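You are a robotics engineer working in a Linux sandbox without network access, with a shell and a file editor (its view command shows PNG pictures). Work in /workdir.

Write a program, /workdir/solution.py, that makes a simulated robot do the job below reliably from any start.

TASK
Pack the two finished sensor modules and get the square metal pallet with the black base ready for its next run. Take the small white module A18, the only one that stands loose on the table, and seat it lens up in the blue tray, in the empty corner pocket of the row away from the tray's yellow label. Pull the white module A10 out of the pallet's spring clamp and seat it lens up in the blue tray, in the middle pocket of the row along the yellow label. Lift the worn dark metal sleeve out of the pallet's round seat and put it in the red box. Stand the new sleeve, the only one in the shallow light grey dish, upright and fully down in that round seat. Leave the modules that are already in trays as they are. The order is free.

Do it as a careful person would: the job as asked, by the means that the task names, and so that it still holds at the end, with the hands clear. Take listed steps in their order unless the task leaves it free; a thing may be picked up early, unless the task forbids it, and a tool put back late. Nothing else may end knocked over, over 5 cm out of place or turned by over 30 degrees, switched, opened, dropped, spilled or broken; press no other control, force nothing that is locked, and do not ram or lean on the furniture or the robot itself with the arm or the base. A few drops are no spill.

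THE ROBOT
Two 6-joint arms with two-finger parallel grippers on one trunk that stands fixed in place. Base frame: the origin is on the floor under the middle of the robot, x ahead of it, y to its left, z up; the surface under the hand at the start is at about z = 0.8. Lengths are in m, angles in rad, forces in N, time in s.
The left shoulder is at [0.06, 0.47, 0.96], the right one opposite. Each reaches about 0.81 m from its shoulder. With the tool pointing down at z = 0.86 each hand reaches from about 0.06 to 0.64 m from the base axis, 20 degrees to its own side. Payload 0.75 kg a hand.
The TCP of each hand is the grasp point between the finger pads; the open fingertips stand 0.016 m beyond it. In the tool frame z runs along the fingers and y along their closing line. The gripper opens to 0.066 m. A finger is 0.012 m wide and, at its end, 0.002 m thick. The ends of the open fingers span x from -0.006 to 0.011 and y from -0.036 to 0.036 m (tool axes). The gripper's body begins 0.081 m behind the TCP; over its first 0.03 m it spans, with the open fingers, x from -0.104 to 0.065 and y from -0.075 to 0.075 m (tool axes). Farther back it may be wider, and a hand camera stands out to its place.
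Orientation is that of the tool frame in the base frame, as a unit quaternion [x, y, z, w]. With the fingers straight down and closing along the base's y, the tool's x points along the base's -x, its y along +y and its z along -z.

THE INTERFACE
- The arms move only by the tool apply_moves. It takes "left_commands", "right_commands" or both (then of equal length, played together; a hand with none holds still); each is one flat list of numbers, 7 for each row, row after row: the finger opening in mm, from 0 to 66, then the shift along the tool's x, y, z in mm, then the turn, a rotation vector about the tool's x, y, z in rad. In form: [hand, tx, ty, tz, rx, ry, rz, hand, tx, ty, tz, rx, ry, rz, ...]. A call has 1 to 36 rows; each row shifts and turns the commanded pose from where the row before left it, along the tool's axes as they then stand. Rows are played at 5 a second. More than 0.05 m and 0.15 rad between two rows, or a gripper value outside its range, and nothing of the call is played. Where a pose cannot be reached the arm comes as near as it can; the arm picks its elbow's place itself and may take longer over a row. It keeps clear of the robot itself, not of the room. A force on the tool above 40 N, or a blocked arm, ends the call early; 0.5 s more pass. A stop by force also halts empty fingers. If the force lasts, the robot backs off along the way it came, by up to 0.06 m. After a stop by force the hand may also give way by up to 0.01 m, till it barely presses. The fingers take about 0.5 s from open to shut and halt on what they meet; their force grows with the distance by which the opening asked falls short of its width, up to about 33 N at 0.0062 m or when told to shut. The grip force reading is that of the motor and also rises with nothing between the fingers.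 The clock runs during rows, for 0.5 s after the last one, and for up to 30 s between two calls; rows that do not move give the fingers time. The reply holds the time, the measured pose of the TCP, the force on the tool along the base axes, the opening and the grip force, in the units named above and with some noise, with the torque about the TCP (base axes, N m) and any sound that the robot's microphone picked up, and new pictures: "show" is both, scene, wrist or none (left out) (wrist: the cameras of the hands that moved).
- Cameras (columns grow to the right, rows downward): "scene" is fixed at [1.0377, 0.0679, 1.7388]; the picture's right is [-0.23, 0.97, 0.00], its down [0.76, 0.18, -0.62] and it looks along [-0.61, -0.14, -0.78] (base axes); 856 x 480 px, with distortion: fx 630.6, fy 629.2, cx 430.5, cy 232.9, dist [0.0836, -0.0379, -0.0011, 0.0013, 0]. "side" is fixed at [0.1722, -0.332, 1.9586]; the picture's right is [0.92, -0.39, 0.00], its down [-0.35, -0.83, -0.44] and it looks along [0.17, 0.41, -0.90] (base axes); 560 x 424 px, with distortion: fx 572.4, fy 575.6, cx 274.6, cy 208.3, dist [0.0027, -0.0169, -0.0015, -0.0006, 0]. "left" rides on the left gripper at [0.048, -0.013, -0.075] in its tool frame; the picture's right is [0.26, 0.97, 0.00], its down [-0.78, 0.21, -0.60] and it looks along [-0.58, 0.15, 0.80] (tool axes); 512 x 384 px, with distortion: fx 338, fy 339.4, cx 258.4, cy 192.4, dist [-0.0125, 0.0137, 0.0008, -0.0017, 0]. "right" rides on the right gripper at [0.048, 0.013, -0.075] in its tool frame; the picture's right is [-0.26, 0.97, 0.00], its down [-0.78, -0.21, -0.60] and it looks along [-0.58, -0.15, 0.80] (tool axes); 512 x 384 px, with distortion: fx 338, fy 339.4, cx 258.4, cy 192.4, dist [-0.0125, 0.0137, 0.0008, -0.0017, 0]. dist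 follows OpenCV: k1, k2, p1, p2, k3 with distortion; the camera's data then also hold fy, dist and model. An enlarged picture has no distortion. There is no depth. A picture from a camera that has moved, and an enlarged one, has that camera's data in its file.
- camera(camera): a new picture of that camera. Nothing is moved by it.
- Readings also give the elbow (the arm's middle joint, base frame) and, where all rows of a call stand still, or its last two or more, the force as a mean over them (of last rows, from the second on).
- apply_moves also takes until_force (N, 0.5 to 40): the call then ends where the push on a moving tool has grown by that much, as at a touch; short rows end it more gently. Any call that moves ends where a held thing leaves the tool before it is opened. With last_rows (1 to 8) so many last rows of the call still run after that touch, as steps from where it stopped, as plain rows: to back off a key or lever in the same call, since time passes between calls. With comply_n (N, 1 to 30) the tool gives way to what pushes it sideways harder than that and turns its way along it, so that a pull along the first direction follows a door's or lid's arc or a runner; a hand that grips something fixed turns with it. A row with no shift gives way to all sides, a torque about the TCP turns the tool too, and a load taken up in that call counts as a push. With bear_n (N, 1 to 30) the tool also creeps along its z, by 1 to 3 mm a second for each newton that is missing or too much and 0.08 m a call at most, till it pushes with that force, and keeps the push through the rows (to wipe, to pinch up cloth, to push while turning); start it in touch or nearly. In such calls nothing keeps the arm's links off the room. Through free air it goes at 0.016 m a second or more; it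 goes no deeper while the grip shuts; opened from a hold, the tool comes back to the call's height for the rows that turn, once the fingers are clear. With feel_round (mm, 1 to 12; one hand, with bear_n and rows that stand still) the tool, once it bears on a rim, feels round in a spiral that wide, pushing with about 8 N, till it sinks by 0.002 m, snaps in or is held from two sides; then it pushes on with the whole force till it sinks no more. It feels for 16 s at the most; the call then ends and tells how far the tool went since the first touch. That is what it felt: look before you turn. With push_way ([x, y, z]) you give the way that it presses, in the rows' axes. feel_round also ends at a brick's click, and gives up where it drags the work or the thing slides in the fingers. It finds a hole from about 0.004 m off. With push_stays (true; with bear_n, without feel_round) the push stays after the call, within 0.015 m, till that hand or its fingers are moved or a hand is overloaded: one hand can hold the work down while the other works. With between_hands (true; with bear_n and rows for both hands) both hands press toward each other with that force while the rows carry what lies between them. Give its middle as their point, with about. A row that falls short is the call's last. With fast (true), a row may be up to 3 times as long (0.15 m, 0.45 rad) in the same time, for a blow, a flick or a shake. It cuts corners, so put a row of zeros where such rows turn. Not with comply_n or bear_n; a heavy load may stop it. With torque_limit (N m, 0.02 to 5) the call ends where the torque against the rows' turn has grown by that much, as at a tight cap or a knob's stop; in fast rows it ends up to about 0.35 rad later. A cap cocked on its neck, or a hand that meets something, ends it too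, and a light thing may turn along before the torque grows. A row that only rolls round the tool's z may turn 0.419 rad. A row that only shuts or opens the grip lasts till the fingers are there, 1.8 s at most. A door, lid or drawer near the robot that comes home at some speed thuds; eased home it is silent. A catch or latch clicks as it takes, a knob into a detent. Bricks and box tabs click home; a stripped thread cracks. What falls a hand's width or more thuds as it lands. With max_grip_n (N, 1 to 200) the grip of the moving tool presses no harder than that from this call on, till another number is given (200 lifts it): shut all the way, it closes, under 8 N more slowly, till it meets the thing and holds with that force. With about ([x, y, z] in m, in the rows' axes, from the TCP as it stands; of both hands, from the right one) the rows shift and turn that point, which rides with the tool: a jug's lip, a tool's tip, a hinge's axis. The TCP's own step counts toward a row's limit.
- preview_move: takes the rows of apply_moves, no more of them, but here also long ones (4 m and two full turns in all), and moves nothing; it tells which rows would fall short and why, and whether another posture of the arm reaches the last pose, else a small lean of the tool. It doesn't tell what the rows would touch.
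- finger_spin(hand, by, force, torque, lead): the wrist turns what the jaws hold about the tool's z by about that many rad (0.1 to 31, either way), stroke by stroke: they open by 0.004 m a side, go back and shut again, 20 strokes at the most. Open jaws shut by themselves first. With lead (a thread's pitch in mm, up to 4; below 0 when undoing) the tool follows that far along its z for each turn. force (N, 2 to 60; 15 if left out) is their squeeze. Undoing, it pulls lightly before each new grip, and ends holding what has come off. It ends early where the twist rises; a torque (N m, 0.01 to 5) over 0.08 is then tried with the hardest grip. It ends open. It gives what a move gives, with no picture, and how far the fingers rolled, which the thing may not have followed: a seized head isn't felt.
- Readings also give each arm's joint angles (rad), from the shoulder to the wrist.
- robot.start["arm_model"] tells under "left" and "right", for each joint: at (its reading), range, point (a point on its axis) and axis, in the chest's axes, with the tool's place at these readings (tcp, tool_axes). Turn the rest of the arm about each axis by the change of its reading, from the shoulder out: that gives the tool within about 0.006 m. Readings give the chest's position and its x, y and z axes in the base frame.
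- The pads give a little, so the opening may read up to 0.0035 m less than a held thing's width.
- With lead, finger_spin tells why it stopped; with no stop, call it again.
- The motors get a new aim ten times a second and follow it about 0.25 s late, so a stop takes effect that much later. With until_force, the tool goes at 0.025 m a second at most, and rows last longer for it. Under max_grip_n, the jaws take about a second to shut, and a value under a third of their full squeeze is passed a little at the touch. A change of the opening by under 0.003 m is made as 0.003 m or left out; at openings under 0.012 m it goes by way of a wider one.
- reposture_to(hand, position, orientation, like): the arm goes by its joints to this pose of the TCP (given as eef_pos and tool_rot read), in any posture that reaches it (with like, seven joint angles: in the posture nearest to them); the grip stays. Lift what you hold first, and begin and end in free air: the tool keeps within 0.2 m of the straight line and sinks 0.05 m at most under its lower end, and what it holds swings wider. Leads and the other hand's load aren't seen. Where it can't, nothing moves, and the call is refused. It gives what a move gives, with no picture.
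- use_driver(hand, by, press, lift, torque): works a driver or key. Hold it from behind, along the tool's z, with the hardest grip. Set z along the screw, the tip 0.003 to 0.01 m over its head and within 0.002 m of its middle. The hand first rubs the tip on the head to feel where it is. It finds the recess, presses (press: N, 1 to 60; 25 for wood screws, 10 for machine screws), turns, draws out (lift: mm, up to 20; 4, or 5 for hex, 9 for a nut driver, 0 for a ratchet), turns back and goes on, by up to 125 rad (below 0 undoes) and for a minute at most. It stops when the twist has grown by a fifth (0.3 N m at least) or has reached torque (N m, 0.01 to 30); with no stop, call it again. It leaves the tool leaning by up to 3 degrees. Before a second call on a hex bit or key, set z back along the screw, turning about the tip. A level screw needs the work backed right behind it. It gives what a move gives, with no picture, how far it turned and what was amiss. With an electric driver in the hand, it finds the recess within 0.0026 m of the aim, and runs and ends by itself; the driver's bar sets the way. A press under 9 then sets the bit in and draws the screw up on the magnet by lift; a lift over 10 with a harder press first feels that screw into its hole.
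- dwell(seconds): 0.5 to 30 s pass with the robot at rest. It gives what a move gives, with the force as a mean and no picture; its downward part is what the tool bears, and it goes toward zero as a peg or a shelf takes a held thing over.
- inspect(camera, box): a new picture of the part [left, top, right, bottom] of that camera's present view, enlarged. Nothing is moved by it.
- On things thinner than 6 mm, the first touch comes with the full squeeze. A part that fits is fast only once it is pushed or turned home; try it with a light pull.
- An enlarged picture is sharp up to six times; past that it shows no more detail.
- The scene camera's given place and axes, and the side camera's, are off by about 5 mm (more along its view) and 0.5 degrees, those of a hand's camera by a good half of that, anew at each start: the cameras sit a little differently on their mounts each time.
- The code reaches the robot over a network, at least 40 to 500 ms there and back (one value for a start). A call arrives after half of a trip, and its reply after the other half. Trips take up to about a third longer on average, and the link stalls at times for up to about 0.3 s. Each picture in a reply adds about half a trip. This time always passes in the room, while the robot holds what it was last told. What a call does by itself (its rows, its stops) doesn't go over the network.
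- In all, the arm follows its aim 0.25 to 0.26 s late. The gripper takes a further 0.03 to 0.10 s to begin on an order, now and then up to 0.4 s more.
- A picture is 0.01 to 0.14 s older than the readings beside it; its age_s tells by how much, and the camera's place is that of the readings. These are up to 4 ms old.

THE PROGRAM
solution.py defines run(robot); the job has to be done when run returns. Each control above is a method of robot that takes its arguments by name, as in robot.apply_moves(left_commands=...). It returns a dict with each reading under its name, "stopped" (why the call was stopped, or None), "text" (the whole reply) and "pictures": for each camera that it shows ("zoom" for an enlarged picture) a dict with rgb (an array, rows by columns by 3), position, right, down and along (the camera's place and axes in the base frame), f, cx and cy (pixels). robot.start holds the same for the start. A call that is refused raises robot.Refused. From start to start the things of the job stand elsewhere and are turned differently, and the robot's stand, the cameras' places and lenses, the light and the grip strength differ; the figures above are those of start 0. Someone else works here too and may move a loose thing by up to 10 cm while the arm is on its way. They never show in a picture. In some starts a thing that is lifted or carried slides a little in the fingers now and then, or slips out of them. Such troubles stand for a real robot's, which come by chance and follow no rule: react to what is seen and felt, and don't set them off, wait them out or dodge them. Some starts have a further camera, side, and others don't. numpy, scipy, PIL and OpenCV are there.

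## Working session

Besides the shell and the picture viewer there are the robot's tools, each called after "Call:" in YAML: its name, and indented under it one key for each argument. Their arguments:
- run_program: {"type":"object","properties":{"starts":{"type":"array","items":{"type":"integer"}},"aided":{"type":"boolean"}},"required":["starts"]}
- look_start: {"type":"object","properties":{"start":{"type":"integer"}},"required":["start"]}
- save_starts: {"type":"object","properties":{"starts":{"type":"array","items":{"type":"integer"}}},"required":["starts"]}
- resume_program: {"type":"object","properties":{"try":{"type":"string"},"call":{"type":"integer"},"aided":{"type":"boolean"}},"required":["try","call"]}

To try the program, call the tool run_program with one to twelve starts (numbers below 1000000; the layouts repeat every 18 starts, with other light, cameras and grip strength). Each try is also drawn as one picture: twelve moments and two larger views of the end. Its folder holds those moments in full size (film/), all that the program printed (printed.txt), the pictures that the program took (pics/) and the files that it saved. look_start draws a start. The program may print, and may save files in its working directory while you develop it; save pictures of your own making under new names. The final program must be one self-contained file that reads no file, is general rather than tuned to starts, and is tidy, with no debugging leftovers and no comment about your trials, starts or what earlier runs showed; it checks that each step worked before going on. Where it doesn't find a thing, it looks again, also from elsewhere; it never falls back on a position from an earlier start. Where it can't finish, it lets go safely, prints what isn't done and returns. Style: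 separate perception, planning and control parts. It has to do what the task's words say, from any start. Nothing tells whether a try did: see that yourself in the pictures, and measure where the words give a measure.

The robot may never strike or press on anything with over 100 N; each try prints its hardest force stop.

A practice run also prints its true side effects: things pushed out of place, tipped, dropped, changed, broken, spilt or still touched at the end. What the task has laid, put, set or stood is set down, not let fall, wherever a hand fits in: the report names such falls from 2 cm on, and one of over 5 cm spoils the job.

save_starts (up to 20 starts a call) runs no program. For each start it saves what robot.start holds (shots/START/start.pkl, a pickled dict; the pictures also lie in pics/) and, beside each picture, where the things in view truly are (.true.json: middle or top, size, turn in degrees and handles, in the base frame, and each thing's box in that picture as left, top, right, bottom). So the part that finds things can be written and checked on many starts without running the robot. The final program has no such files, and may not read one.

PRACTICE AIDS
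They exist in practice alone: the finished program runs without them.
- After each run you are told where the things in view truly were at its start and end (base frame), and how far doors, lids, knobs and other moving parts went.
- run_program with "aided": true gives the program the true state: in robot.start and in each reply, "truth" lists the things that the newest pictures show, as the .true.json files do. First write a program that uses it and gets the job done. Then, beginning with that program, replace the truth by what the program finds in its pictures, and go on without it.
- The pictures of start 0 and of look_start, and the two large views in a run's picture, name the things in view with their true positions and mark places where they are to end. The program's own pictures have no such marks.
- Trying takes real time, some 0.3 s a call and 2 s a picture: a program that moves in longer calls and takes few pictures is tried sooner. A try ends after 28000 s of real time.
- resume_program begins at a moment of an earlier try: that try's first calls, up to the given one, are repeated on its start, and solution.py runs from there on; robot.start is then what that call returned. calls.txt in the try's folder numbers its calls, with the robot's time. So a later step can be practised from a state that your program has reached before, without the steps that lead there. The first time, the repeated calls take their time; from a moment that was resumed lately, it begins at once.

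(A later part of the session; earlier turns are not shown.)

```bash
cd /workdir; cat > dev/reach.py <<'E'
import json,numpy as np
SH={'L':np.array([0.06,0.47,0.96]),'R':np.array([0.06,-0.47,0.96])}
def mint(p,side,d=None,lim=0.592):
    s=SH[side]
    if d is None:
        d=p-s; d[2]=0; d/=np.linalg.norm(d)
    if d@(p-s)<0: d=-d
    for t in range(0,61):
        a=np.radians(t); w=p-0.2*(d*np.sin(a)+np.array([0,0,-np.cos(a)]))
        if np.linalg.norm(w-s)<lim: return t
    return 99
X=np.array([1.,0,0]);Y=np.array([0,1.,0])
for i in range(18):
    t=json.load(open(f'shots/{i}/pics/000_scene.true.json'))['things']
    g=lambda k,z:np.array(t[k].get('centre',t[k].get('top'))[:2]+[z])
    a=np.radians(t[0]['yaw']); u=np.array([np.cos(a),np.sin(a),0]); v=np.array([-u[1],u[0],0])
    f=lambda p,d=None:'%2d/%2d'%(mint(p,'L',d),mint(p,'R',d))
    print('%2d A18 long %s short %s | pk18 closeY %s closeX %s | A10 %s pk10 closeY %s closeX %s| worn %s box %s | new %s'%(i,f(g(0,.82),v),f(g(0,.82),u),f(g(1,.83),X),f(g(1,.83),Y),f(g(2,.89),X),f(g(3,.83),X),f(g(3,.83),Y),f(g(4,.89)),f(g(5,.87)),f(g(6,.84))))
E
python3 dev/reach.py
```

```text
 0 A18 long 38/99 short 99/24 | pk18 closeY 99/ 0 closeX 48/ 0 | A10  0/99 pk10 closeY 29/ 0 closeX 17/ 0| worn  0/41 box  0/99 | new  9/99
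 1 A18 long 99/99 short 43/99 | pk18 closeY 99/ 0 closeX 26/ 0 | A10  0/99 pk10 closeY  5/ 0 closeX  3/ 0| worn  0/28 box  0/99 | new  0/99
 2 A18 long 44/18 short 40/20 | pk18 closeY 99/ 0 closeX 28/ 0 | A10  0/99 pk10 closeY  7/ 0 closeX  3/ 0| worn  0/29 box  0/99 | new  0/99
 3 A18 long 15/29 short 50/15 | pk18 closeY 99/ 0 closeX 21/ 0 | A10  0/99 pk10 closeY  0/ 0 closeX  0/ 0| worn  0/24 box  0/99 | new  0/99
 4 A18 long  0/19 short  0/27 | pk18 closeY 99/ 0 closeX 27/ 0 | A10  0/99 pk10 closeY  5/ 0 closeX  3/ 0| worn  0/28 box  0/99 | new  0/99
 5 A18 long 29/99 short 24/99 | pk18 closeY 99/ 0 closeX 40/ 0 | A10  0/99 pk10 closeY 22/ 0 closeX 12/ 0| worn  0/37 box  0/99 | new  3/99
 6 A18 long 55/ 0 short 99/ 0 | pk18 closeY 19/ 0 closeX  9/ 0 | A10  0/99 pk10 closeY  0/ 0 closeX  0/ 0| worn  0/41 box  0/99 | new  0/99
 7 A18 long 35/99 short 99/99 | pk18 closeY 99/ 0 closeX 99/ 0 | A10  0/99 pk10 closeY 57/ 0 closeX 35/ 0| worn  0/57 box  0/99 | new 28/99
 8 A18 long 37/99 short 99/29 | pk18 closeY 99/ 0 closeX 24/ 0 | A10  0/99 pk10 closeY  1/ 0 closeX  1/ 0| worn  0/26 box  0/99 | new  0/99
 9 A18 long  9/31 short  5/99 | pk18 closeY 99/ 0 closeX 32/ 0 | A10  0/99 pk10 closeY 13/ 0 closeX  7/ 0| worn  0/32 box  0/99 | new  0/99
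10 A18 long 99/48 short 16/99 | pk18 closeY 99/ 0 closeX 45/ 0 | A10  0/99 pk10 closeY 27/ 0 closeX 15/ 0| worn  0/40 box  0/99 | new  7/99
11 A18 long 99/25 short 99/99 | pk18 closeY 99/ 0 closeX 99/ 0 | A10 30/ 0 pk10 closeY 99/ 0 closeX 99/ 0| worn 18/ 0 box  0/42 | new 41/34
12 A18 long  0/ 2 short  0/ 2 | pk18 closeY 99/ 0 closeX 19/ 0 | A10  0/99 pk10 closeY  0/ 0 closeX  0/ 0| worn  0/23 box  0/99 | new  0/99
13 A18 long 22/ 0 short 99/ 0 | pk18 closeY 99/ 0 closeX 41/ 0 | A10  0/10 pk10 closeY 99/ 0 closeX 15/ 0| worn  0/14 box  0/99 | new  0/54
14 A18 long 99/44 short 26/99 | pk18 closeY 99/ 0 closeX 99/ 0 | A10  0/41 pk10 closeY 99/ 0 closeX 37/ 0| worn  0/32 box  0/99 | new 21/99
15 A18 long 99/29 short 99/99 | pk18 closeY 99/ 0 closeX 99/ 0 | A10 32/ 0 pk10 closeY 99/ 0 closeX 99/ 0| worn 19/ 0 box  0/19 | new 43/36
16 A18 long 99/29 short 26/99 | pk18 closeY 99/ 0 closeX 39/ 0 | A10  0/99 pk10 closeY 11/ 0 closeX  8/ 0| worn  0/99 box  0/99 | new 10/99
17 A18 long 99/ 0 short 99/ 0 | pk18 closeY 99/ 0 closeX 99/ 0 | A10  0/17 pk10 closeY 99/ 0 closeX 99/ 0| worn  4/22 box  0/99 | new 33/99
```

```bash
cd /workdir; cat > dev/base.py <<'E'
import numpy as np, pickle, math, time
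from scipy.spatial.transform import Rotation as Rot
np.set_printoptions(precision=4,suppress=True,linewidth=170)
DOWN=np.diag([-1.,1,-1])
def Rx(a): return Rot.from_rotvec([a,0,0]).as_matrix()
def Ry(a): return Rot.from_rotvec([0,a,0]).as_matrix()
def Rz(a): return Rot.from_rotvec([0,0,a]).as_matrix()
SH={'left':np.array([0.06,0.47,0.96]),'right':np.array([0.06,-0.47,0.96])}
LO=np.array([-3.05,-1.815,0.035,-3.05,-1.83,-3.05]);HI=np.array([3.05,1.22,3.1,3.05,2.199,3.05])
def fk(side,q):
    R=Rz(q[0])@Ry(q[1]); e=SH[side]+R@[0.05955,0,0.3]
    R=R@Ry(q[2]); w=e+R@[0,0,0.3]
    R=R@Rz(q[3])@Ry(q[4])@Rz(q[5])
    return w+R@[0,0,0.1998],R
def ik(side,p,R):
    w=p-R@[0,0,0.1998]-SH[side]; q0=math.atan2(w[1],w[0]); r=math.hypot(w[0],w[1]); L=math.hypot(0.05955,0.3); b=math.atan2(0.05955,0.3)
    c=(w@w-L*L-0.09)/(2*L*0.3)
    if c>math.cos(0.04): return None
    g=math.acos(c)
    if g+b<0.035: return None
    q1=math.atan2(r,w[2])-math.atan2(0.3*math.sin(g),L+0.3*math.cos(g))-b; q2=g+b
    M=(Rz(q0)@Ry(q1+q2)).T@R
    q=np.array([q0,q1,q2,math.atan2(M[1,2],M[0,2]),math.acos(M[2,2]),math.atan2(M[2,1],-M[2,0])])
    return q
def jq(side,rep):
    q=np.array(rep[side+'_joint angles'])[[0,1,3,4,5,6]]
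    return q*([-1,1,1,-1,1,-1] if side=='left' else 1)
LOG=[]
class Arm:
    def __init__(s,robot,side):
        s.r=robot; s.side=side; s.last=robot.start
        s.p=np.array(robot.start[side+'_eef_pos'],float); s.R=Rot.from_quat(robot.start[side+'_tool_rot']).as_matrix(); s.open=66
    def meas(s):
        return np.array(s.last[s.side+'_eef_pos']),Rot.from_quat(s.last[s.side+'_tool_rot']).as_matrix()
    def go(s,p,R=None,open=None,step=0.03,hold=1,tag='',**kw):
        R=s.R if R is None else R
        if open is not None: s.open=open
        p=np.array(p,float)
        q=ik(s.side,p,R)
        if q is None or (q<LO).any() or (q>HI).any(): print('unreachable',p,q); return None
        rv=Rot.from_matrix(s.R.T@R).as_rotvec()
        n=max(1,math.ceil(np.linalg.norm(p-s.p)/step),math.ceil(np.linalg.norm(rv)/0.13))
        rows=[];Rc=s.R.copy()
        for i in range(n):
            rows+= [s.open]+list(Rc.T@(p-s.p)/n*1000)+list(rv/n)
            Rc=Rc@Rot.from_rotvec(rv/n).as_matrix()
        rows+=[s.open,0,0,0,0,0,0]*hold
        s.last=s.r.apply_moves(**{s.side+'_commands':[float(x) for x in rows]},**kw)
        s.p=p; s.R=R
        LOG.append(dict(kind='move',side=s.side,p=p,R=R,q=q,rep=s.last,tag=tag))
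        extra=[l for l in s.last['text'].split('\n') if not l.startswith(('time','left','right','chest'))]
        if extra or s.last['stopped']: print(extra,s.last['stopped'])
        return s.last
    def snap(s,tag='',box=None):
        r=s.r.camera(camera=s.side) if box is None else s.r.inspect(camera=s.side,box=box)
        LOG.append(dict(kind='pic',side=s.side,rep=r,tag=tag,state=s.last)); return r
def proj(c,P):
    d=np.asarray(P)-c['position']; z=d@c['along']
    return np.array([c['cx']+c['f']*(d@c['right'])/z,c['cy']+c['f']*(d@c['down'])/z])
def zoom_at(robot,cam,P,zoom,tag=''):
    c=robot.start['pictures'][cam]; u=proj(c,P); h,w=c['rgb'].shape[:2]
    x0=int(np.clip(u[0]-w/zoom/2,0,w-w/zoom));y0=int(np.clip(u[1]-h/zoom/2,0,h-h/zoom))
    r=robot.inspect(camera=cam,box=[x0,y0,x0+int(w/zoom),y0+int(h/zoom)])
    LOG.append(dict(kind='pic',side=cam,rep=r,tag=tag)); return r
def truth(robot):
    t=robot.start['truth']
    return {k:np.array(t[i].get('centre',t[i].get('top'))) for i,k in enumerate(['A18','pk18','A10','pk10','worn','box','new','seat'])}
def save(): pickle.dump(LOG,open('log.pkl','wb'))
E
cat > dev/e2.py <<'E'
def run(robot):
    T=truth(robot); print(T)
    L=Arm(robot,'left'); R=Arm(robot,'right')
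    R.go([0.3,-0.4,1.1],DOWN)
    print(robot.preview_move(left_commands=[66,0,-500,0,0,0,0])['text'])
    print(robot.preview_move(left_commands=[66,0,0,0,0,0,0]))
    rng=np.random.default_rng(0)
    for c in ([0.3,0.3,0.97],[0.42,0.12,0.97]):
        c=np.array(c)
        L.go(c,DOWN)
        for ax in range(3):
            d=np.eye(3)[ax]
            for k in (5,10,15,20,15,10,5,0,-5,-10,-15,-20,-15,-10,-5,0):
                L.go(c+d*k/1000*(1.5 if ax==2 else 1),DOWN,hold=0,tag='step%d'%ax)
        for i in range(3):
            L.last=robot.dwell(seconds=1); LOG.append(dict(kind='move',side='left',p=L.p,R=L.R,q=ik('left',L.p,L.R),rep=L.last,tag='dwell'))
    for i in range(40):
        L.go([rng.uniform(.25,.45),rng.uniform(.1,.5),rng.uniform(.97,1.05)],Rz(rng.uniform(-1.5,0))@Ry(-rng.uniform(0,.5))@DOWN,tag='rand')
    r=robot.reposture_to(hand='left',position=[0.35,0.3,1.0],orientation=[0,1,0,0]); print(r['text'])
    L.p=np.array([0.35,0.3,1.0]);L.R=DOWN
    for k in (0,20,40,20,0,-20): L.go([0.35,0.3,1.0+k/1000],tag='after')
    r=robot.apply_moves(left_commands=[66,-30,-30,0,0,0,0]*10); print(r['text'])
    save()
E
cat dev/base.py dev/e2.py > solution.py
```

```text
(no output)
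```

Call:
run_program:
  starts: [12]
  aided: true

```text
start 12: the program ran to its end; ended at 227 s after 155 calls; force stops 0; side effects: none; picture: runs/003_start12/film.png
truly, at the start (base frame, m): sensor module middle [0.411, 0.008, 0.814], turned 11.0 degrees; blue module tray back right pocket top [0.316, -0.124, 0.805], turned -90.0 degrees; sensor module middle [0.249, 0.126, 0.872], turned -90.0 degrees; blue module tray front middle pocket top [0.262, -0.07, 0.805], turned -90.0 degrees; worn lens sleeve middle [0.3, 0.142, 0.858], turned -90.0 degrees; red reject box middle [0.389, 0.359, 0.817], turned 4.0 degrees; lens sleeve middle [0.474, 0.185, 0.815], turned -90.0 degrees; round pallet seat top [0.3, 0.142, 0.847], turned -90.0 degrees; pressure knob middle [0.535, 0.37, 0.866], turned to 0.0 degrees (shut -90.0, open 45.0); sensor module middle [0.316, -0.016, 0.819], turned -90.0 degrees; blue module tray middle [0.289, -0.07, 0.807], turned -90.0 degrees; nest jaw middle [0.259, 0.095, 0.852], slid to 0.0004 (shut 0.0, open 0.006); air valve lever middle [0.535, 0.471, 0.865], turned to 0.0 degrees (shut 0.0, open 90.0); sleeve dish middle [0.474, 0.185, 0.808], turned -86.0 degrees; workpiece pallet middle [0.279, 0.13, 0.835], turned -90.0 degrees; hex key middle [0.579, 0.17, 0.802], turned -78.0 degrees
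truly, at the end (base frame, m): sensor module middle [0.411, 0.008, 0.814], turned 11.0 degrees; blue module tray back right pocket top [0.316, -0.124, 0.805], turned -90.0 degrees; sensor module middle [0.249, 0.126, 0.872], turned -90.0 degrees; blue module tray front middle pocket top [0.262, -0.07, 0.805], turned -90.0 degrees; worn lens sleeve middle [0.3, 0.142, 0.858], turned -90.0 degrees; red reject box middle [0.389, 0.359, 0.817], turned 4.0 degrees; lens sleeve middle [0.474, 0.185, 0.815], turned -90.0 degrees; round pallet seat top [0.3, 0.142, 0.847], turned -90.0 degrees; hex key middle [0.579, 0.17, 0.802], turned -78.0 degrees; sleeve dish middle [0.474, 0.185, 0.808], turned -86.0 degrees; pressure knob middle [0.535, 0.37, 0.866], turned to 0.0 degrees (shut -90.0, open 45.0); workpiece pallet middle [0.279, 0.13, 0.835], turned -90.0 degrees; nest jaw middle [0.259, 0.095, 0.852], slid to 0.0004 (shut 0.0, open 0.006); sensor module middle [0.316, -0.016, 0.819], turned -90.0 degrees; trim dial middle [0.5, -0.468, 0.849], turned to 0.0 degrees (shut -90.0, open 90.0); sensor module middle [0.478, -0.377, 0.819], turned -89.0 degrees
truly, parts that move: pressure knob turns from -90 (shut) to 45 (open) degrees: 0 at the start, 0 to 0 on the way, 0 at the end; nest jaw slides from 0 (shut) to 6 (open) mm: 0.4 at the start, 0.4 to 0.4 on the way, 0.4 at the end; air valve lever turns from 0 (shut) to 90 (open) degrees: 0 at the start, 0 to 0 on the way, 0 at the end; alcohol dispenser dish slides from 0 (shut) to 5 (open) mm: -0 at the start, -0 to -0 on the way, -0 at the end; trim dial turns from -90 (shut) to 90 (open) degrees: 0 at the start, 0 to 0 on the way, 0 at the end
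': [0.474, 0.185, 0.808], 'size': [0.11, 0.08, 0.016], 'yaw': -86.0, 'tilt': 0, 'foot_top_z': [0.8, 0.816]}, {'name': 'hex key', 'centre': [0.579, 0.17, 0.802], 'size': [0.095, 0.036, 0.005], 'yaw': -78.0, 'tilt': 0, 'foot_top_z': [0.8, 0.805], 'handles': [[0.562, 0.176, 0.802]]}, {'name': 'workpiece pallet', 'centre': [0.279, 0.13, 0.835], 'size': [0.16, 0.16, 0.07], 'yaw': -90.0, 'tilt': 0, 'foot_top_z': [0.8, 0.87]}, {'name': 'nest jaw', 'centre': [0.259, 0.095, 0.852], 'moves': 'slides', 'axis': [-1.0, 0.0, 0.0], 'now': 0.0004, 'shut_open': [0.0, 0.006]}, {'name': 'sensor module', 'centre': [0.478, -0.377, 0.819], 'size': [0.034, 0.022, 0.027], 'yaw': -89.0, 'tilt': 0, 'foot_top_z': [0.805, 0.832]}, {'name': 'sensor module', 'centre': [0.477, -0.323, 0.819], 'size': [0.034, 0.022, 0.027], 'yaw': -89.0, 'tilt': 0, 'foot_top_z': [0.805, 0.832]}], 'pictures': {}}
time: 217.1
left_eef_pos: [0.3511, 0.298, 0.9909]
left_tool_rot: [0.002, 1.0, 0.011, -0.01]
left_wrist_force: [12.4, -7.7, 3.2]
left_torque: [0.24, 0.12, 0.0]
left_opening: 0.066
left_gripper_force: 0.0
left_joint angles: [0.538, -0.026, 0.0, 1.834, -0.007, 1.36, 0.534]
left_elbow: [0.105, 0.4429, 1.2609]
right_eef_pos: [0.2993, -0.4033, 1.1014]
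right_tool_rot: [0.001, 1.0, 0.006, -0.001]
right_wrist_force: [0.2, 0.1, -0.3]
right_torque: [0.01, -0.01, -0.03]
right_opening: 0.066
right_gripper_force: 0.1
right_joint angles: [0.262, -0.358, 0.0, 1.798, 0.012, 1.702, 0.265]
right_elbow: [0.0121, -0.4828, 1.262]
chest position: [0.0001, -0.0001, 0.96]
chest axes: [[1.0, 0.0, 0.0], [0.0, 1.0, 0.0], [0.0, 0.0, 1.0]]
time: 226.4
left_eef_pos: [0.5137, 0.1377, 0.9643]
left_tool_rot: [0.0, 1.0, 0.012, -0.015]
left_wrist_force: [-4.5, 3.3, 0.1]
left_torque: [0.3, 0.22, -0.01]
left_opening: 0.066
left_gripper_force: 0.0
left_joint angles: [0.632, 0.993, 0.0, 0.272, 0.0, 1.913, 0.63]
left_elbow: [0.2889, 0.302, 1.0739]
left hand out of reach, approached as far as the arm can: row 6 (row 6: the arm is stretched; short by 0.02 m and 0.0 rad)
right_eef_pos: [0.2993, -0.4033, 1.1014]
right_tool_rot: [0.001, 1.0, 0.006, -0.001]
right_wrist_force: [-0.4, -0.3, 1.1]
right_torque: [-0.04, -0.03, 0.0]
right_opening: 0.066
right_gripper_force: 0.0
right_joint angles: [0.262, -0.358, 0.0, 1.798, 0.012, 1.702, 0.265]
right_elbow: [0.0121, -0.4828, 1.262]
left joints allow a turn about the tool's z of: [3.665, -2.269]
chest position: [0.0001, -0.0001, 0.96]
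chest axes: [[1.0, 0.0, 0.0], [0.0, 1.0, 0.0], [0.0, 0.0, 1.0]]
```

```bash
cd /workdir; cut -c1-400 runs/003_start12/printed.txt | head -8; cat > dev/an1.py <<'E'
import sys; sys.path.insert(0,'dev')
from base import *
L=pickle.load(open(sys.argv[1]+'/log.pkl','rb'))
prev=None
for e in L:
    if e['side']!='left': continue
    rep=e['rep']; qm=jq('left',rep); pm=np.array(rep['left_eef_pos'])
    dq=e['q']-prev if prev is not None else 0*qm; prev=e['q']
    f=lambda v,w=5:' '.join('%*.0f'%(w,x) for x in v)
    print('%-6s t%6.1f'%(e['tag'],rep['time']),'dq',f(dq*1000),'| err',f((qm-e['q'])*1000,4),'| mm',' '.join('%5.1f'%x for x in (pm-e['p'])*1000),'| fk',f((fk('left',qm)[0]-pm)*1e4,3))
E
python3 dev/an1.py runs/003_start12 | awk 'NR<=53 || NR>104' | cut -c1-125
```

```text
{'A18': array([0.411, 0.008, 0.814]), 'pk18': array([ 0.316, -0.124,  0.805]), 'A10': array([0.249, 0.126, 0.872]), 'pk10': array([ 0.262, -0.07 ,  0.805]), 'worn': array([0.3  , 0.142, 0.858]), 'box': array([0.389, 0.359, 0.817]), 'new': array([0.474, 0.185, 0.815]), 'seat': array([0.3  , 0.142, 0.847])}
left hand would fall short: row 1 (row 1: the arm is stretched; short by 0.271 m and 0.0 rad; no clear posture reaches the last pose from here)
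{'stopped': None, 'text': 'every row is in reach', 'every row is in reach': '', 'truth': [{'name': 'sensor module', 'centre': [0.411, 0.008, 0.814], 'size': [0.034, 0.022, 0.027], 'yaw': 11.0, 'tilt': 0, 'foot_top_z': [0.8, 0.827]}, {'name': 'blue module tray back right pocket', 'top': [0.316, -0.124, 0.805], 'size': [0.037, 0.025], 'yaw': -90.0}, {'name': 'sensor module', 'centre': [0.249, 0.126,
time: 217.1
left_eef_pos: [0.3511, 0.298, 0.9909]
left_tool_rot: [0.002, 1.0, 0.011, -0.01]
left_wrist_force: [12.4, -7.7, 3.2]
left_torque: [0.24, 0.12, 0.0]
       t   6.2 dq    -0    -0     0     0     0    -0 | err    2    9   -9    2   12   -2 | mm   0.7   0.6  -0.1 | fk   2   0
step0  t   7.2 dq    10    13   -14     0     1    10 | err   -4   -4    5    2   11   -6 | mm  -3.2   1.2   0.1 | fk  -3   1
step0  t   8.2 dq     9    13   -14     0     1     9 | err   -2  -17   10    2    6   -3 | mm  -3.9   2.4   2.1 | fk   2  -1
step0  t   9.2 dq     9    13   -14     0     1     9 | err   -4  -16    7    2    5   -5 | mm  -2.9   1.1   2.9 | fk  -3   1
step0  t  10.1 dq     9    13   -14     0     1     9 | err   -2  -13    6    2    4   -4 | mm  -2.6   1.4   2.5 | fk   3  -1
step0  t  11.1 dq    -9   -13    14     0    -1    -9 | err    5   -0   -9    2    5    3 | mm   2.2   0.6   2.2 | fk   1   1
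step0  t  12.1 dq    -9   -13    14     0    -1    -9 | err    5   13   -9    2    6    2 | mm   2.3   0.6  -1.5 | fk   1   1
step0  t  13.1 dq    -9   -13    14     0    -1    -9 | err    5   13   -7    2    7    3 | mm   1.9   0.4  -1.4 | fk  -2   6
step0  t  14.1 dq   -10   -13    14     0    -1   -10 | err    3   14   -9    2    5    2 | mm   2.1   0.3  -1.5 | fk   2  -3
step0  t  15.1 dq   -10   -13    14     0    -0   -10 | err    3   15   -8    2    5    1 | mm   2.2   0.0  -1.7 | fk  -1   1
step0  t  16.0 dq   -10   -13    13     0    -0   -10 | err    2   12   -7    2    5   -0 | mm   1.5  -0.1  -1.7 | fk  -1   1
step0  t  17.0 dq   -11   -13    13     0     0   -11 | err    5   13   -7    2    3    3 | mm   2.1   0.4  -1.9 | fk   2   1
step0  t  18.0 dq   -11   -13    13     0     0   -11 | err    4   12   -5    2    3   -0 | mm   1.5   0.4  -2.2 | fk   1   2
step0  t  19.0 dq    11    13   -13     0    -0    11 | err   -2   -1    8    2    3   -4 | mm  -2.6   1.4  -1.8 | fk   1   3
step0  t  20.0 dq    11    13   -13     0    -0    11 | err   -2  -14   13    2    1   -2 | mm  -3.4   2.4   0.5 | fk  -2  -1
step0  t  21.0 dq    10    13   -13     0     0    10 | err   -1  -13   13    2    1   -2 | mm  -3.1   2.4   0.9 | fk  -1   1
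step0  t  21.9 dq    10    13   -14     0     0    10 | err    0  -16   13   -0    1   -2 | mm  -3.5   2.9   0.8 | fk   2  -4
step1  t  22.9 dq    14    -9    10     0    -0    14 | err   -4   -5    3   -0    1   -4 | mm  -1.0  -0.1   0.6 | fk  -4  -2
step1  t  23.9 dq    14    -9     9     0    -0    14 | err   -2    4   -6   -0    1   -4 | mm   1.3  -1.3   0.5 | fk  -3  -0
step1  t  24.9 dq    15    -9     9     0    -0    15 | err   -5   13   -8   -0    1   -5 | mm   1.7  -2.1  -1.6 | fk  -6  -2
step1  t  25.9 dq    15    -9     9     0    -0    15 | err   -5   15   -6   -0   -1   -6 | mm   1.0  -2.1  -2.2 | fk  -2  -2
step1  t  26.9 dq   -15     9    -9     0     0   -15 | err    1    6    3   -0   -1   -1 | mm  -0.7   0.8  -2.4 | fk   3  -1
step1  t  27.9 dq   -15     9    -9     0     0   -15 | err    2   -5   12   -0   -1   -2 | mm  -2.6   2.3  -2.1 | fk   0   1
step1  t  28.8 dq   -14     9    -9     0     0   -14 | err   -2  -14   13   -0    1   -4 | mm  -3.2   1.7   0.6 | fk  -4   2
step1  t  29.8 dq   -14     9   -10     0     0   -14 | err    2  -14    8   -0    1   -2 | mm  -1.9   2.1   1.8 | fk   1  -0
step1  t  30.8 dq   -14     9   -10     0     0   -14 | err    2  -14    8   -0    0    0 | mm  -1.3   2.0   2.1 | fk  -4  -0
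step1  t  31.8 dq   -13    10   -10     0     0   -13 | err    3  -12    7   -0   -0    2 | mm  -0.9   2.2   2.2 | fk  -4  -3
step1  t  32.8 dq   -13    10   -10     0     1   -13 | err    3  -13   12   -0   -1    1 | mm  -2.0   3.0   0.9 | fk  -3  -2
step1  t  33.8 dq   -13    10   -11     0     1   -13 | err    3  -13   11   -0   -2    2 | mm  -1.7   2.8   1.1 | fk  -2  -3
step1  t  34.8 dq    13   -10    11     0    -1    13 | err   -3   -3   -2   -0   -1   -4 | mm  -0.1  -0.6   1.2 | fk   0  -6
step1  t  35.7 dq    13   -10    10     0    -1    13 | err   -2    7   -5   -0   -0   -4 | mm   1.0  -1.2  -0.7 | fk  -2  -4
step1  t  36.7 dq    13   -10    10     0    -0    13 | err   -4   13   -4   -0    0   -4 | mm   0.8  -1.5  -2.5 | fk  -5  -2
step1  t  37.7 dq    14    -9    10     0    -0    14 | err   -4   14   -7   -0    1   -5 | mm   1.3  -1.7  -2.2 | fk  -3  -4
step2  t  38.7 dq     0    -8   -18     0    26     0 | err   -2   11   12   -0   -6   -4 | mm  -2.0   1.2  -6.7 | fk  -0  -4
step2  t  39.7 dq     0    -7   -19     0    26     0 | err   -2   11   12   -0   -5   -4 | mm  -2.1   1.0  -6.7 | fk   1  -2
step2  t  40.6 dq     0    -7   -19     0    26     0 | err   -2   10   12   -0   -5   -4 | mm  -1.9   0.9  -6.7 | fk  -1  -1
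step2  t  41.6 dq     0    -6   -20     0    26     0 | err   -2   13   13   -0   -9   -4 | mm  -1.3   0.5  -7.4 | fk  -0  -2
step2  t  42.6 dq     0     6    20     0   -26     0 | err   -2    5   -6   -0    2   -4 | mm   0.9  -1.0   0.0 | fk  -1  -2
step2  t  43.6 dq     0     7    19     0   -26     0 | err   -2   -1   -4   -0    2   -4 | mm   0.5  -0.6   1.5 | fk  -2  -3
step2  t  44.6 dq     0     7    19     0   -26     0 | err    0   -8   -3   -0    1   -4 | mm   0.3  -0.2   3.2 | fk   2  -0
step2  t  45.6 dq     0     8    18     0   -26     0 | err    0  -14   -6   -0    5   -4 | mm   0.5  -0.4   5.7 | fk   1   1
step2  t  46.5 dq     0     9    18     0   -26     0 | err    0  -13   -6   -0    4   -4 | mm   1.0  -0.4   5.7 | fk  -3  -0
step2  t  47.5 dq     0     9    17     0   -26     0 | err    0  -15   -6   -0    4   -4 | mm   1.0  -0.4   5.9 | fk  -2  -1
step2  t  48.5 dq     0    10    17     0   -26     0 | err    0  -16   -4   -0    2   -4 | mm   0.8   0.0   5.6 | fk   0  -5
step2  t  49.5 dq     0    11    16     0   -27     0 | err    0  -14   -6   -0    5   -4 | mm   1.4  -0.5   6.5 | fk  -4  -1
step2  t  50.5 dq     0   -11   -16     0    27    -0 | err    0   -4   11   -0   -6   -2 | mm  -1.8   1.6  -1.9 | fk  -0  -2
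step2  t  51.5 dq     0   -10   -17     0    26     0 | err    0    6   13   -0   -6   -2 | mm  -2.3   1.9  -5.4 | fk  -1  -1
step2  t  52.5 dq     0    -9   -17     0    26     0 | err    0   12    9   -0   -6   -2 | mm  -1.4   1.5  -6.7 | fk   1  -5
step2  t  53.5 dq     0    -9   -18     0    26     0 | err    2   14   10   -0   -6   -2 | mm  -1.2   1.5  -7.0 | fk   2  -0
dwell  t  55.2 dq     0     0     0     0     0     0 | err    2   12    8   -0   -4   -2 | mm  -0.9   1.5  -6.1 | fk   1  -1
dwell  t  57.0 dq     0     0     0     0     0     0 | err    2   12    6   -0   -4   -2 | mm  -0.5   1.4  -5.6 | fk   2  -4
dwell  t  58.8 dq     0     0     0     0     0     0 | err    2   12    6   -0   -2   -2 | mm  -0.3   1.1  -5.0 | fk  -3   2
       t  61.4 dq  -155   692  -954     0   261  -155 | err    5  -16   20   -0   -8    3 | mm  -0.1   4.1   1.5 | fk  -2  -1
rand   t 117.9 dq   237  -470   743  -385  -487  1880 | err   -5   22   -9   10   -1   -9 | mm   1.5  -1.7  -7.2 | fk   3   3
rand   t 120.3 dq   306  -200    60   140   -57  -554 | err    3   12    7   -7    9   11 | mm  -2.3   0.1  -7.8 | fk  -1   4
rand   t 123.1 dq  -485   479  -683    -6   347   214 | err    3  -13   11   10   -1   -8 | mm   0.2   4.0   2.5 | fk  -0   4
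rand   t 126.7 dq   770  -840   990    56    26   375 | err    9   12   -7   -8   -6   13 | mm   3.9   0.7  -0.4 | fk  -0   1
rand   t 129.7 dq -1168   397  -371   378  -188 -1780 | err   -6   -9   11   10   -1   -6 | mm  -1.4   2.5   0.2 | fk  -2  -1
rand   t 133.0 dq  1380  -361   248  -411   129  1417 | err   10  -13    6   -9    7   17 | mm  -3.2   0.5   1.5 | fk  -2  -6
rand   t 135.8 dq  -873   447  -208   284  -260  -990 | err   -2  -13   15    1    0   -1 | mm  -3.5   2.0   0.8 | fk  -4   0
rand   t 137.6 dq   -67  -248    43    43   312  -379 | err   -8   13   -8    2    3   -4 | mm   0.8  -2.6  -1.7 | fk  -2  -4
rand   t 140.0 dq    36   254  -187  -172  -100   965 | err   -7  -16   11   13    4   -9 | mm  -3.8   2.5   1.5 | fk   0   2
rand   t 141.8 dq   119   179  -192  -267   -64   576 | err   -4  -18   13   11    6  -10 | mm  -4.5   2.6   1.9 | fk  -3   1
rand   t 143.2 dq   -98    37  -166   218   272  -145 | err    0  -13   14    2   -7    1 | mm  -1.4   2.0   1.4 | fk  -3  -1
rand   t 145.3 dq   -90  -439   530   110     2  -356 | err   -3   16  -10    6    0   -6 | mm   2.9  -2.1  -1.4 | fk   1   1
rand   t 147.5 dq  -132   302  -138    45  -287  -669 | err    3   -5    1    9   11    3 | mm   0.1   4.0   1.1 | fk   2  -2
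rand   t 149.1 dq   111   159  -451   -45   386   446 | err   -7   -7    4   12   -1   -6 | mm  -0.9   0.4   1.5 | fk  -3   0
rand   t 152.1 dq   740  -507   747   -11  -438  -136 | err    3   10   -1   -8    1    9 | mm   0.6  -0.2  -3.2 | fk  -0  -2
rand   t 154.1 dq  -492   -49  -109   116   196  -507 | err    1   -4   16    4   -8    0 | mm  -1.7   1.9  -4.1 | fk   1   1
rand   t 155.9 dq    -5   287  -167   -57  -113   245 | err   -1  -17   15    3    5   -1 | mm  -4.4   3.0   1.6 | fk  -4  -2
rand   t 158.5 dq   430   -80    10  -392   177  1504 | err    0  -10   15    3   -5   -1 | mm  -2.9   1.2  -1.3 | fk  -1  -3
rand   t 161.2 dq   179   -40   332   119  -649  -858 | err    2  -13   -2  -11    5   11 | mm  -0.5  -1.4   5.4 | fk   2   4
rand   t 164.6 dq  -904   387  -764   485   498 -1136 | err   -1  -14   19    7   -6   -7 | mm  -1.8   2.8   0.7 | fk  -4   1
rand   t 166.4 dq   -36  -160   210  -161   181   -49 | err    2   17   -1    9   -7   -1 | mm   3.5  -0.3  -6.0 | fk   3   3
rand   t 169.6 dq   412  -210   247  -415  -112  1815 | err   -5    6    6    7  -15   -8 | mm   1.8  -0.9  -3.7 | fk  -1   0
rand   t 171.8 dq  -350   352  -372    61   -80  -318 | err   -4  -10   11   14   -3   -4 | mm  -1.7   2.2   0.3 | fk   2   2
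rand   t 175.4 dq   761  -401   614   258    32  -536 | err    1   -2   -4   -7   -4    5 | mm   1.6  -0.9   1.4 | fk   2  -2
rand   t 178.1 dq  -664     2  -241     8   142  -248 | err   -9  -21   19   11   -5   -9 | mm  -4.3   2.4   0.8 | fk  -2   1
rand   t 180.5 dq   709  -197   379  -146   -79  1403 | err    5    4    1   -7   -1    2 | mm   0.3  -0.1  -0.8 | fk   0  -1
rand   t 182.7 dq  -487   244  -384   113    26 -1173 | err    2  -19   12    1   -1    1 | mm  -3.3   2.1   2.4 | fk   0   3
rand   t 184.7 dq   261  -238   274    55   -80  -348 | err   -6    5   -1   -4   -1    1 | mm   0.3  -2.2  -0.6 | fk   1  -3
rand   t 187.7 dq  -144   207  -246  -192   110  1110 | err   -0  -16   13    5   -4  -10 | mm  -2.8   1.9   1.5 | fk  -2   0
rand   t 190.3 dq  -423   432  -485   108  -245  -840 | err   -5  -12   15   11    0   -9 | mm  -3.1   2.4   0.4 | fk  -2  -2
rand   t 192.9 dq  -159  -504   758   118    30  -552 | err   -5   15   -0   10  -14   -8 | mm   2.6  -2.3  -3.7 | fk  -5   0
rand   t 195.7 dq   923   174  -200   -62   124   627 | err   -8  -14   15   -5   -9   -5 | mm  -2.5  -3.3  -0.2 | fk  -1  -2
rand   t 198.2 dq  -825  -181   137   311  -195 -1107 | err   -0  -13   12    6   -3   -8 | mm  -1.6   2.9  -0.1 | fk  -1  -1
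rand   t 199.8 dq   -99   144  -276  -129   209   120 | err   -9  -14   21   17  -11  -19 | mm  -1.7   2.9  -0.9 | fk  -5  -3
rand   t 202.8 dq  1336  -191   380  -625    69  2539 | err    6  -11   16   -6   -3   12 | mm  -3.3  -1.1  -1.1 | fk   0  -1
rand   t 205.6 dq  -765    98  -285   538  -246 -2025 | err    3  -17   18   -4   -8    7 | mm  -3.8   1.8   0.2 | fk   2  -1
rand   t 208.0 dq  -343   324  -157   -13  -153    33 | err   -0  -14   11   11    6  -14 | mm  -2.4   3.6   1.9 | fk   0   3
rand   t 210.2 dq  -112  -471   287   -37   249    76 | err   -6   10   -5   14    1  -14 | mm   2.0  -0.7  -1.0 | fk  -1   2
rand   t 212.3 dq   471   -80   221  -510   -64  1349 | err   -7  -10   -4    8   -8  -10 | mm   1.0  -0.8   3.1 | fk   1   0
rand   t 215.5 dq  -667   715  -920   714   245 -2189 | err   -3   -4    5    7   -0   -3 | mm  -0.7   1.1  -0.0 | fk   1  -4
after  t 218.3 dq   448  -338   521  -243   -13   443 | err   -4   29   -2    2    1    1 | mm   1.2  -1.5  -9.2 | fk  -5   0
after  t 219.5 dq     0   -12   -55     0    66     0 | err   -4   34   11    2   -3    1 | mm  -0.5  -0.3 -14.9 | fk  -1  -3
after  t 220.7 dq     0    -7   -59     0    66     0 | err   -4   32   13    2   -4    1 | mm  -0.6  -0.4 -14.9 | fk   3  -4
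after  t 221.8 dq     0     7    59     0   -66     0 | err   -4   23   -1    2    4    1 | mm   0.5  -0.8  -7.8 | fk  -2  -4
after  t 223.0 dq     0    12    55     0   -66     0 | err   -4   11  -11    2    9    1 | mm   0.8  -1.1  -1.1 | fk   1  -4
after  t 224.2 dq     0    16    50     0   -66    -0 | err   -2    4   -7    2    9    1 | mm   0.2  -0.5   0.4 | fk  -1   2
```

```bash
cd /workdir; cat >> dev/base.py <<'E'
CAMP={'left':np.array([0.048,-0.013,-0.075]),'right':np.array([0.048,0.013,-0.075])}
def camaxes(robot,side):
    c=robot.start['pictures'][side]; R=Rot.from_quat(robot.start[side+'_tool_rot']).as_matrix()
    return R.T@np.array([c['right'],c['down'],c['along']]).T
def view(a,P,R,D,zoom,tag,v=100,zmin=0.92):
    C=camaxes(a.r,a.side); ray=np.array([0,(v-192)/338,1]); ray/=np.linalg.norm(ray)
    p=P-R@(CAMP[a.side]+D*C@ray)
    if p[2]<zmin: print('low',tag,p); return
    if a.go(p,R,tag=tag,hold=2) is None: return
    c=a.snap(tag)['pictures'][a.side]
    u=proj(c,P); w,h=512/zoom,384/zoom
    x0=int(np.clip(u[0]-w/2,0,512-w));y0=int(np.clip(u[1]-h/2,0,384-h))
    a.snap(tag,[x0,y0,x0+int(w),y0+int(h)])
E
cat > dev/e3.py <<'E'
def run(robot):
    T=truth(robot)
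    L=Arm(robot,'left'); R=Arm(robot,'right')
    R.go([0.22,-0.45,1.1],DOWN); L.go([0.25,0.45,1.1],DOWN)
    pal=T['seat']+[-0.021,-0.012,0.005]; tray=T['pk10']+[0.027,0,0]
    for cam in ('scene','side'):
        for P,z,t in ((pal,3 if cam=='scene' else 3.5,'pal'),(T['A10'],6,'nest'),(tray,3.5,'tray'),(T['A18'],6,'A18')):
            zoom_at(robot,cam,P,z,t)
    if abs(T['A18'][0]-0.411)<0.002:
        for yaw in (40,0,-40,-80,-120,-160,-195):
            Rm=Rz(np.radians(yaw))@DOWN
            view(L,pal,Rm,0.3,1.9,'pal%d'%yaw,v=110)
            view(L,T['A10']+[0.005,0,-0.005],Rm,0.19,2.2,'nest%d'%yaw,v=110)
            view(L,T['worn'],Rm,0.19,5,'seat%d'%yaw,v=120)
        L.go([0.3,0.2,1.0],Rz(-1.5)@DOWN)
        for yaw in (-90,-45,0):
            view(L,T['new'],Rz(np.radians(yaw))@DOWN,0.19,1.8,'dish%d'%yaw,v=130)
        L.go([0.25,0.45,1.1],DOWN)
        for yaw in (-40,0,45,90,135,180):
            Rm=Rz(np.radians(yaw))@DOWN
            view(R,tray,Rm,0.28,1.8,'tray%d'%yaw,v=110)
            view(R,T['pk10']+[0.054,0.054,0.01],Rm,0.19,4,'A17_%d'%yaw,v=120,zmin=0.905)
    save()
E
cat dev/base.py dev/e3.py > solution.py
```

```text
(no output)
```

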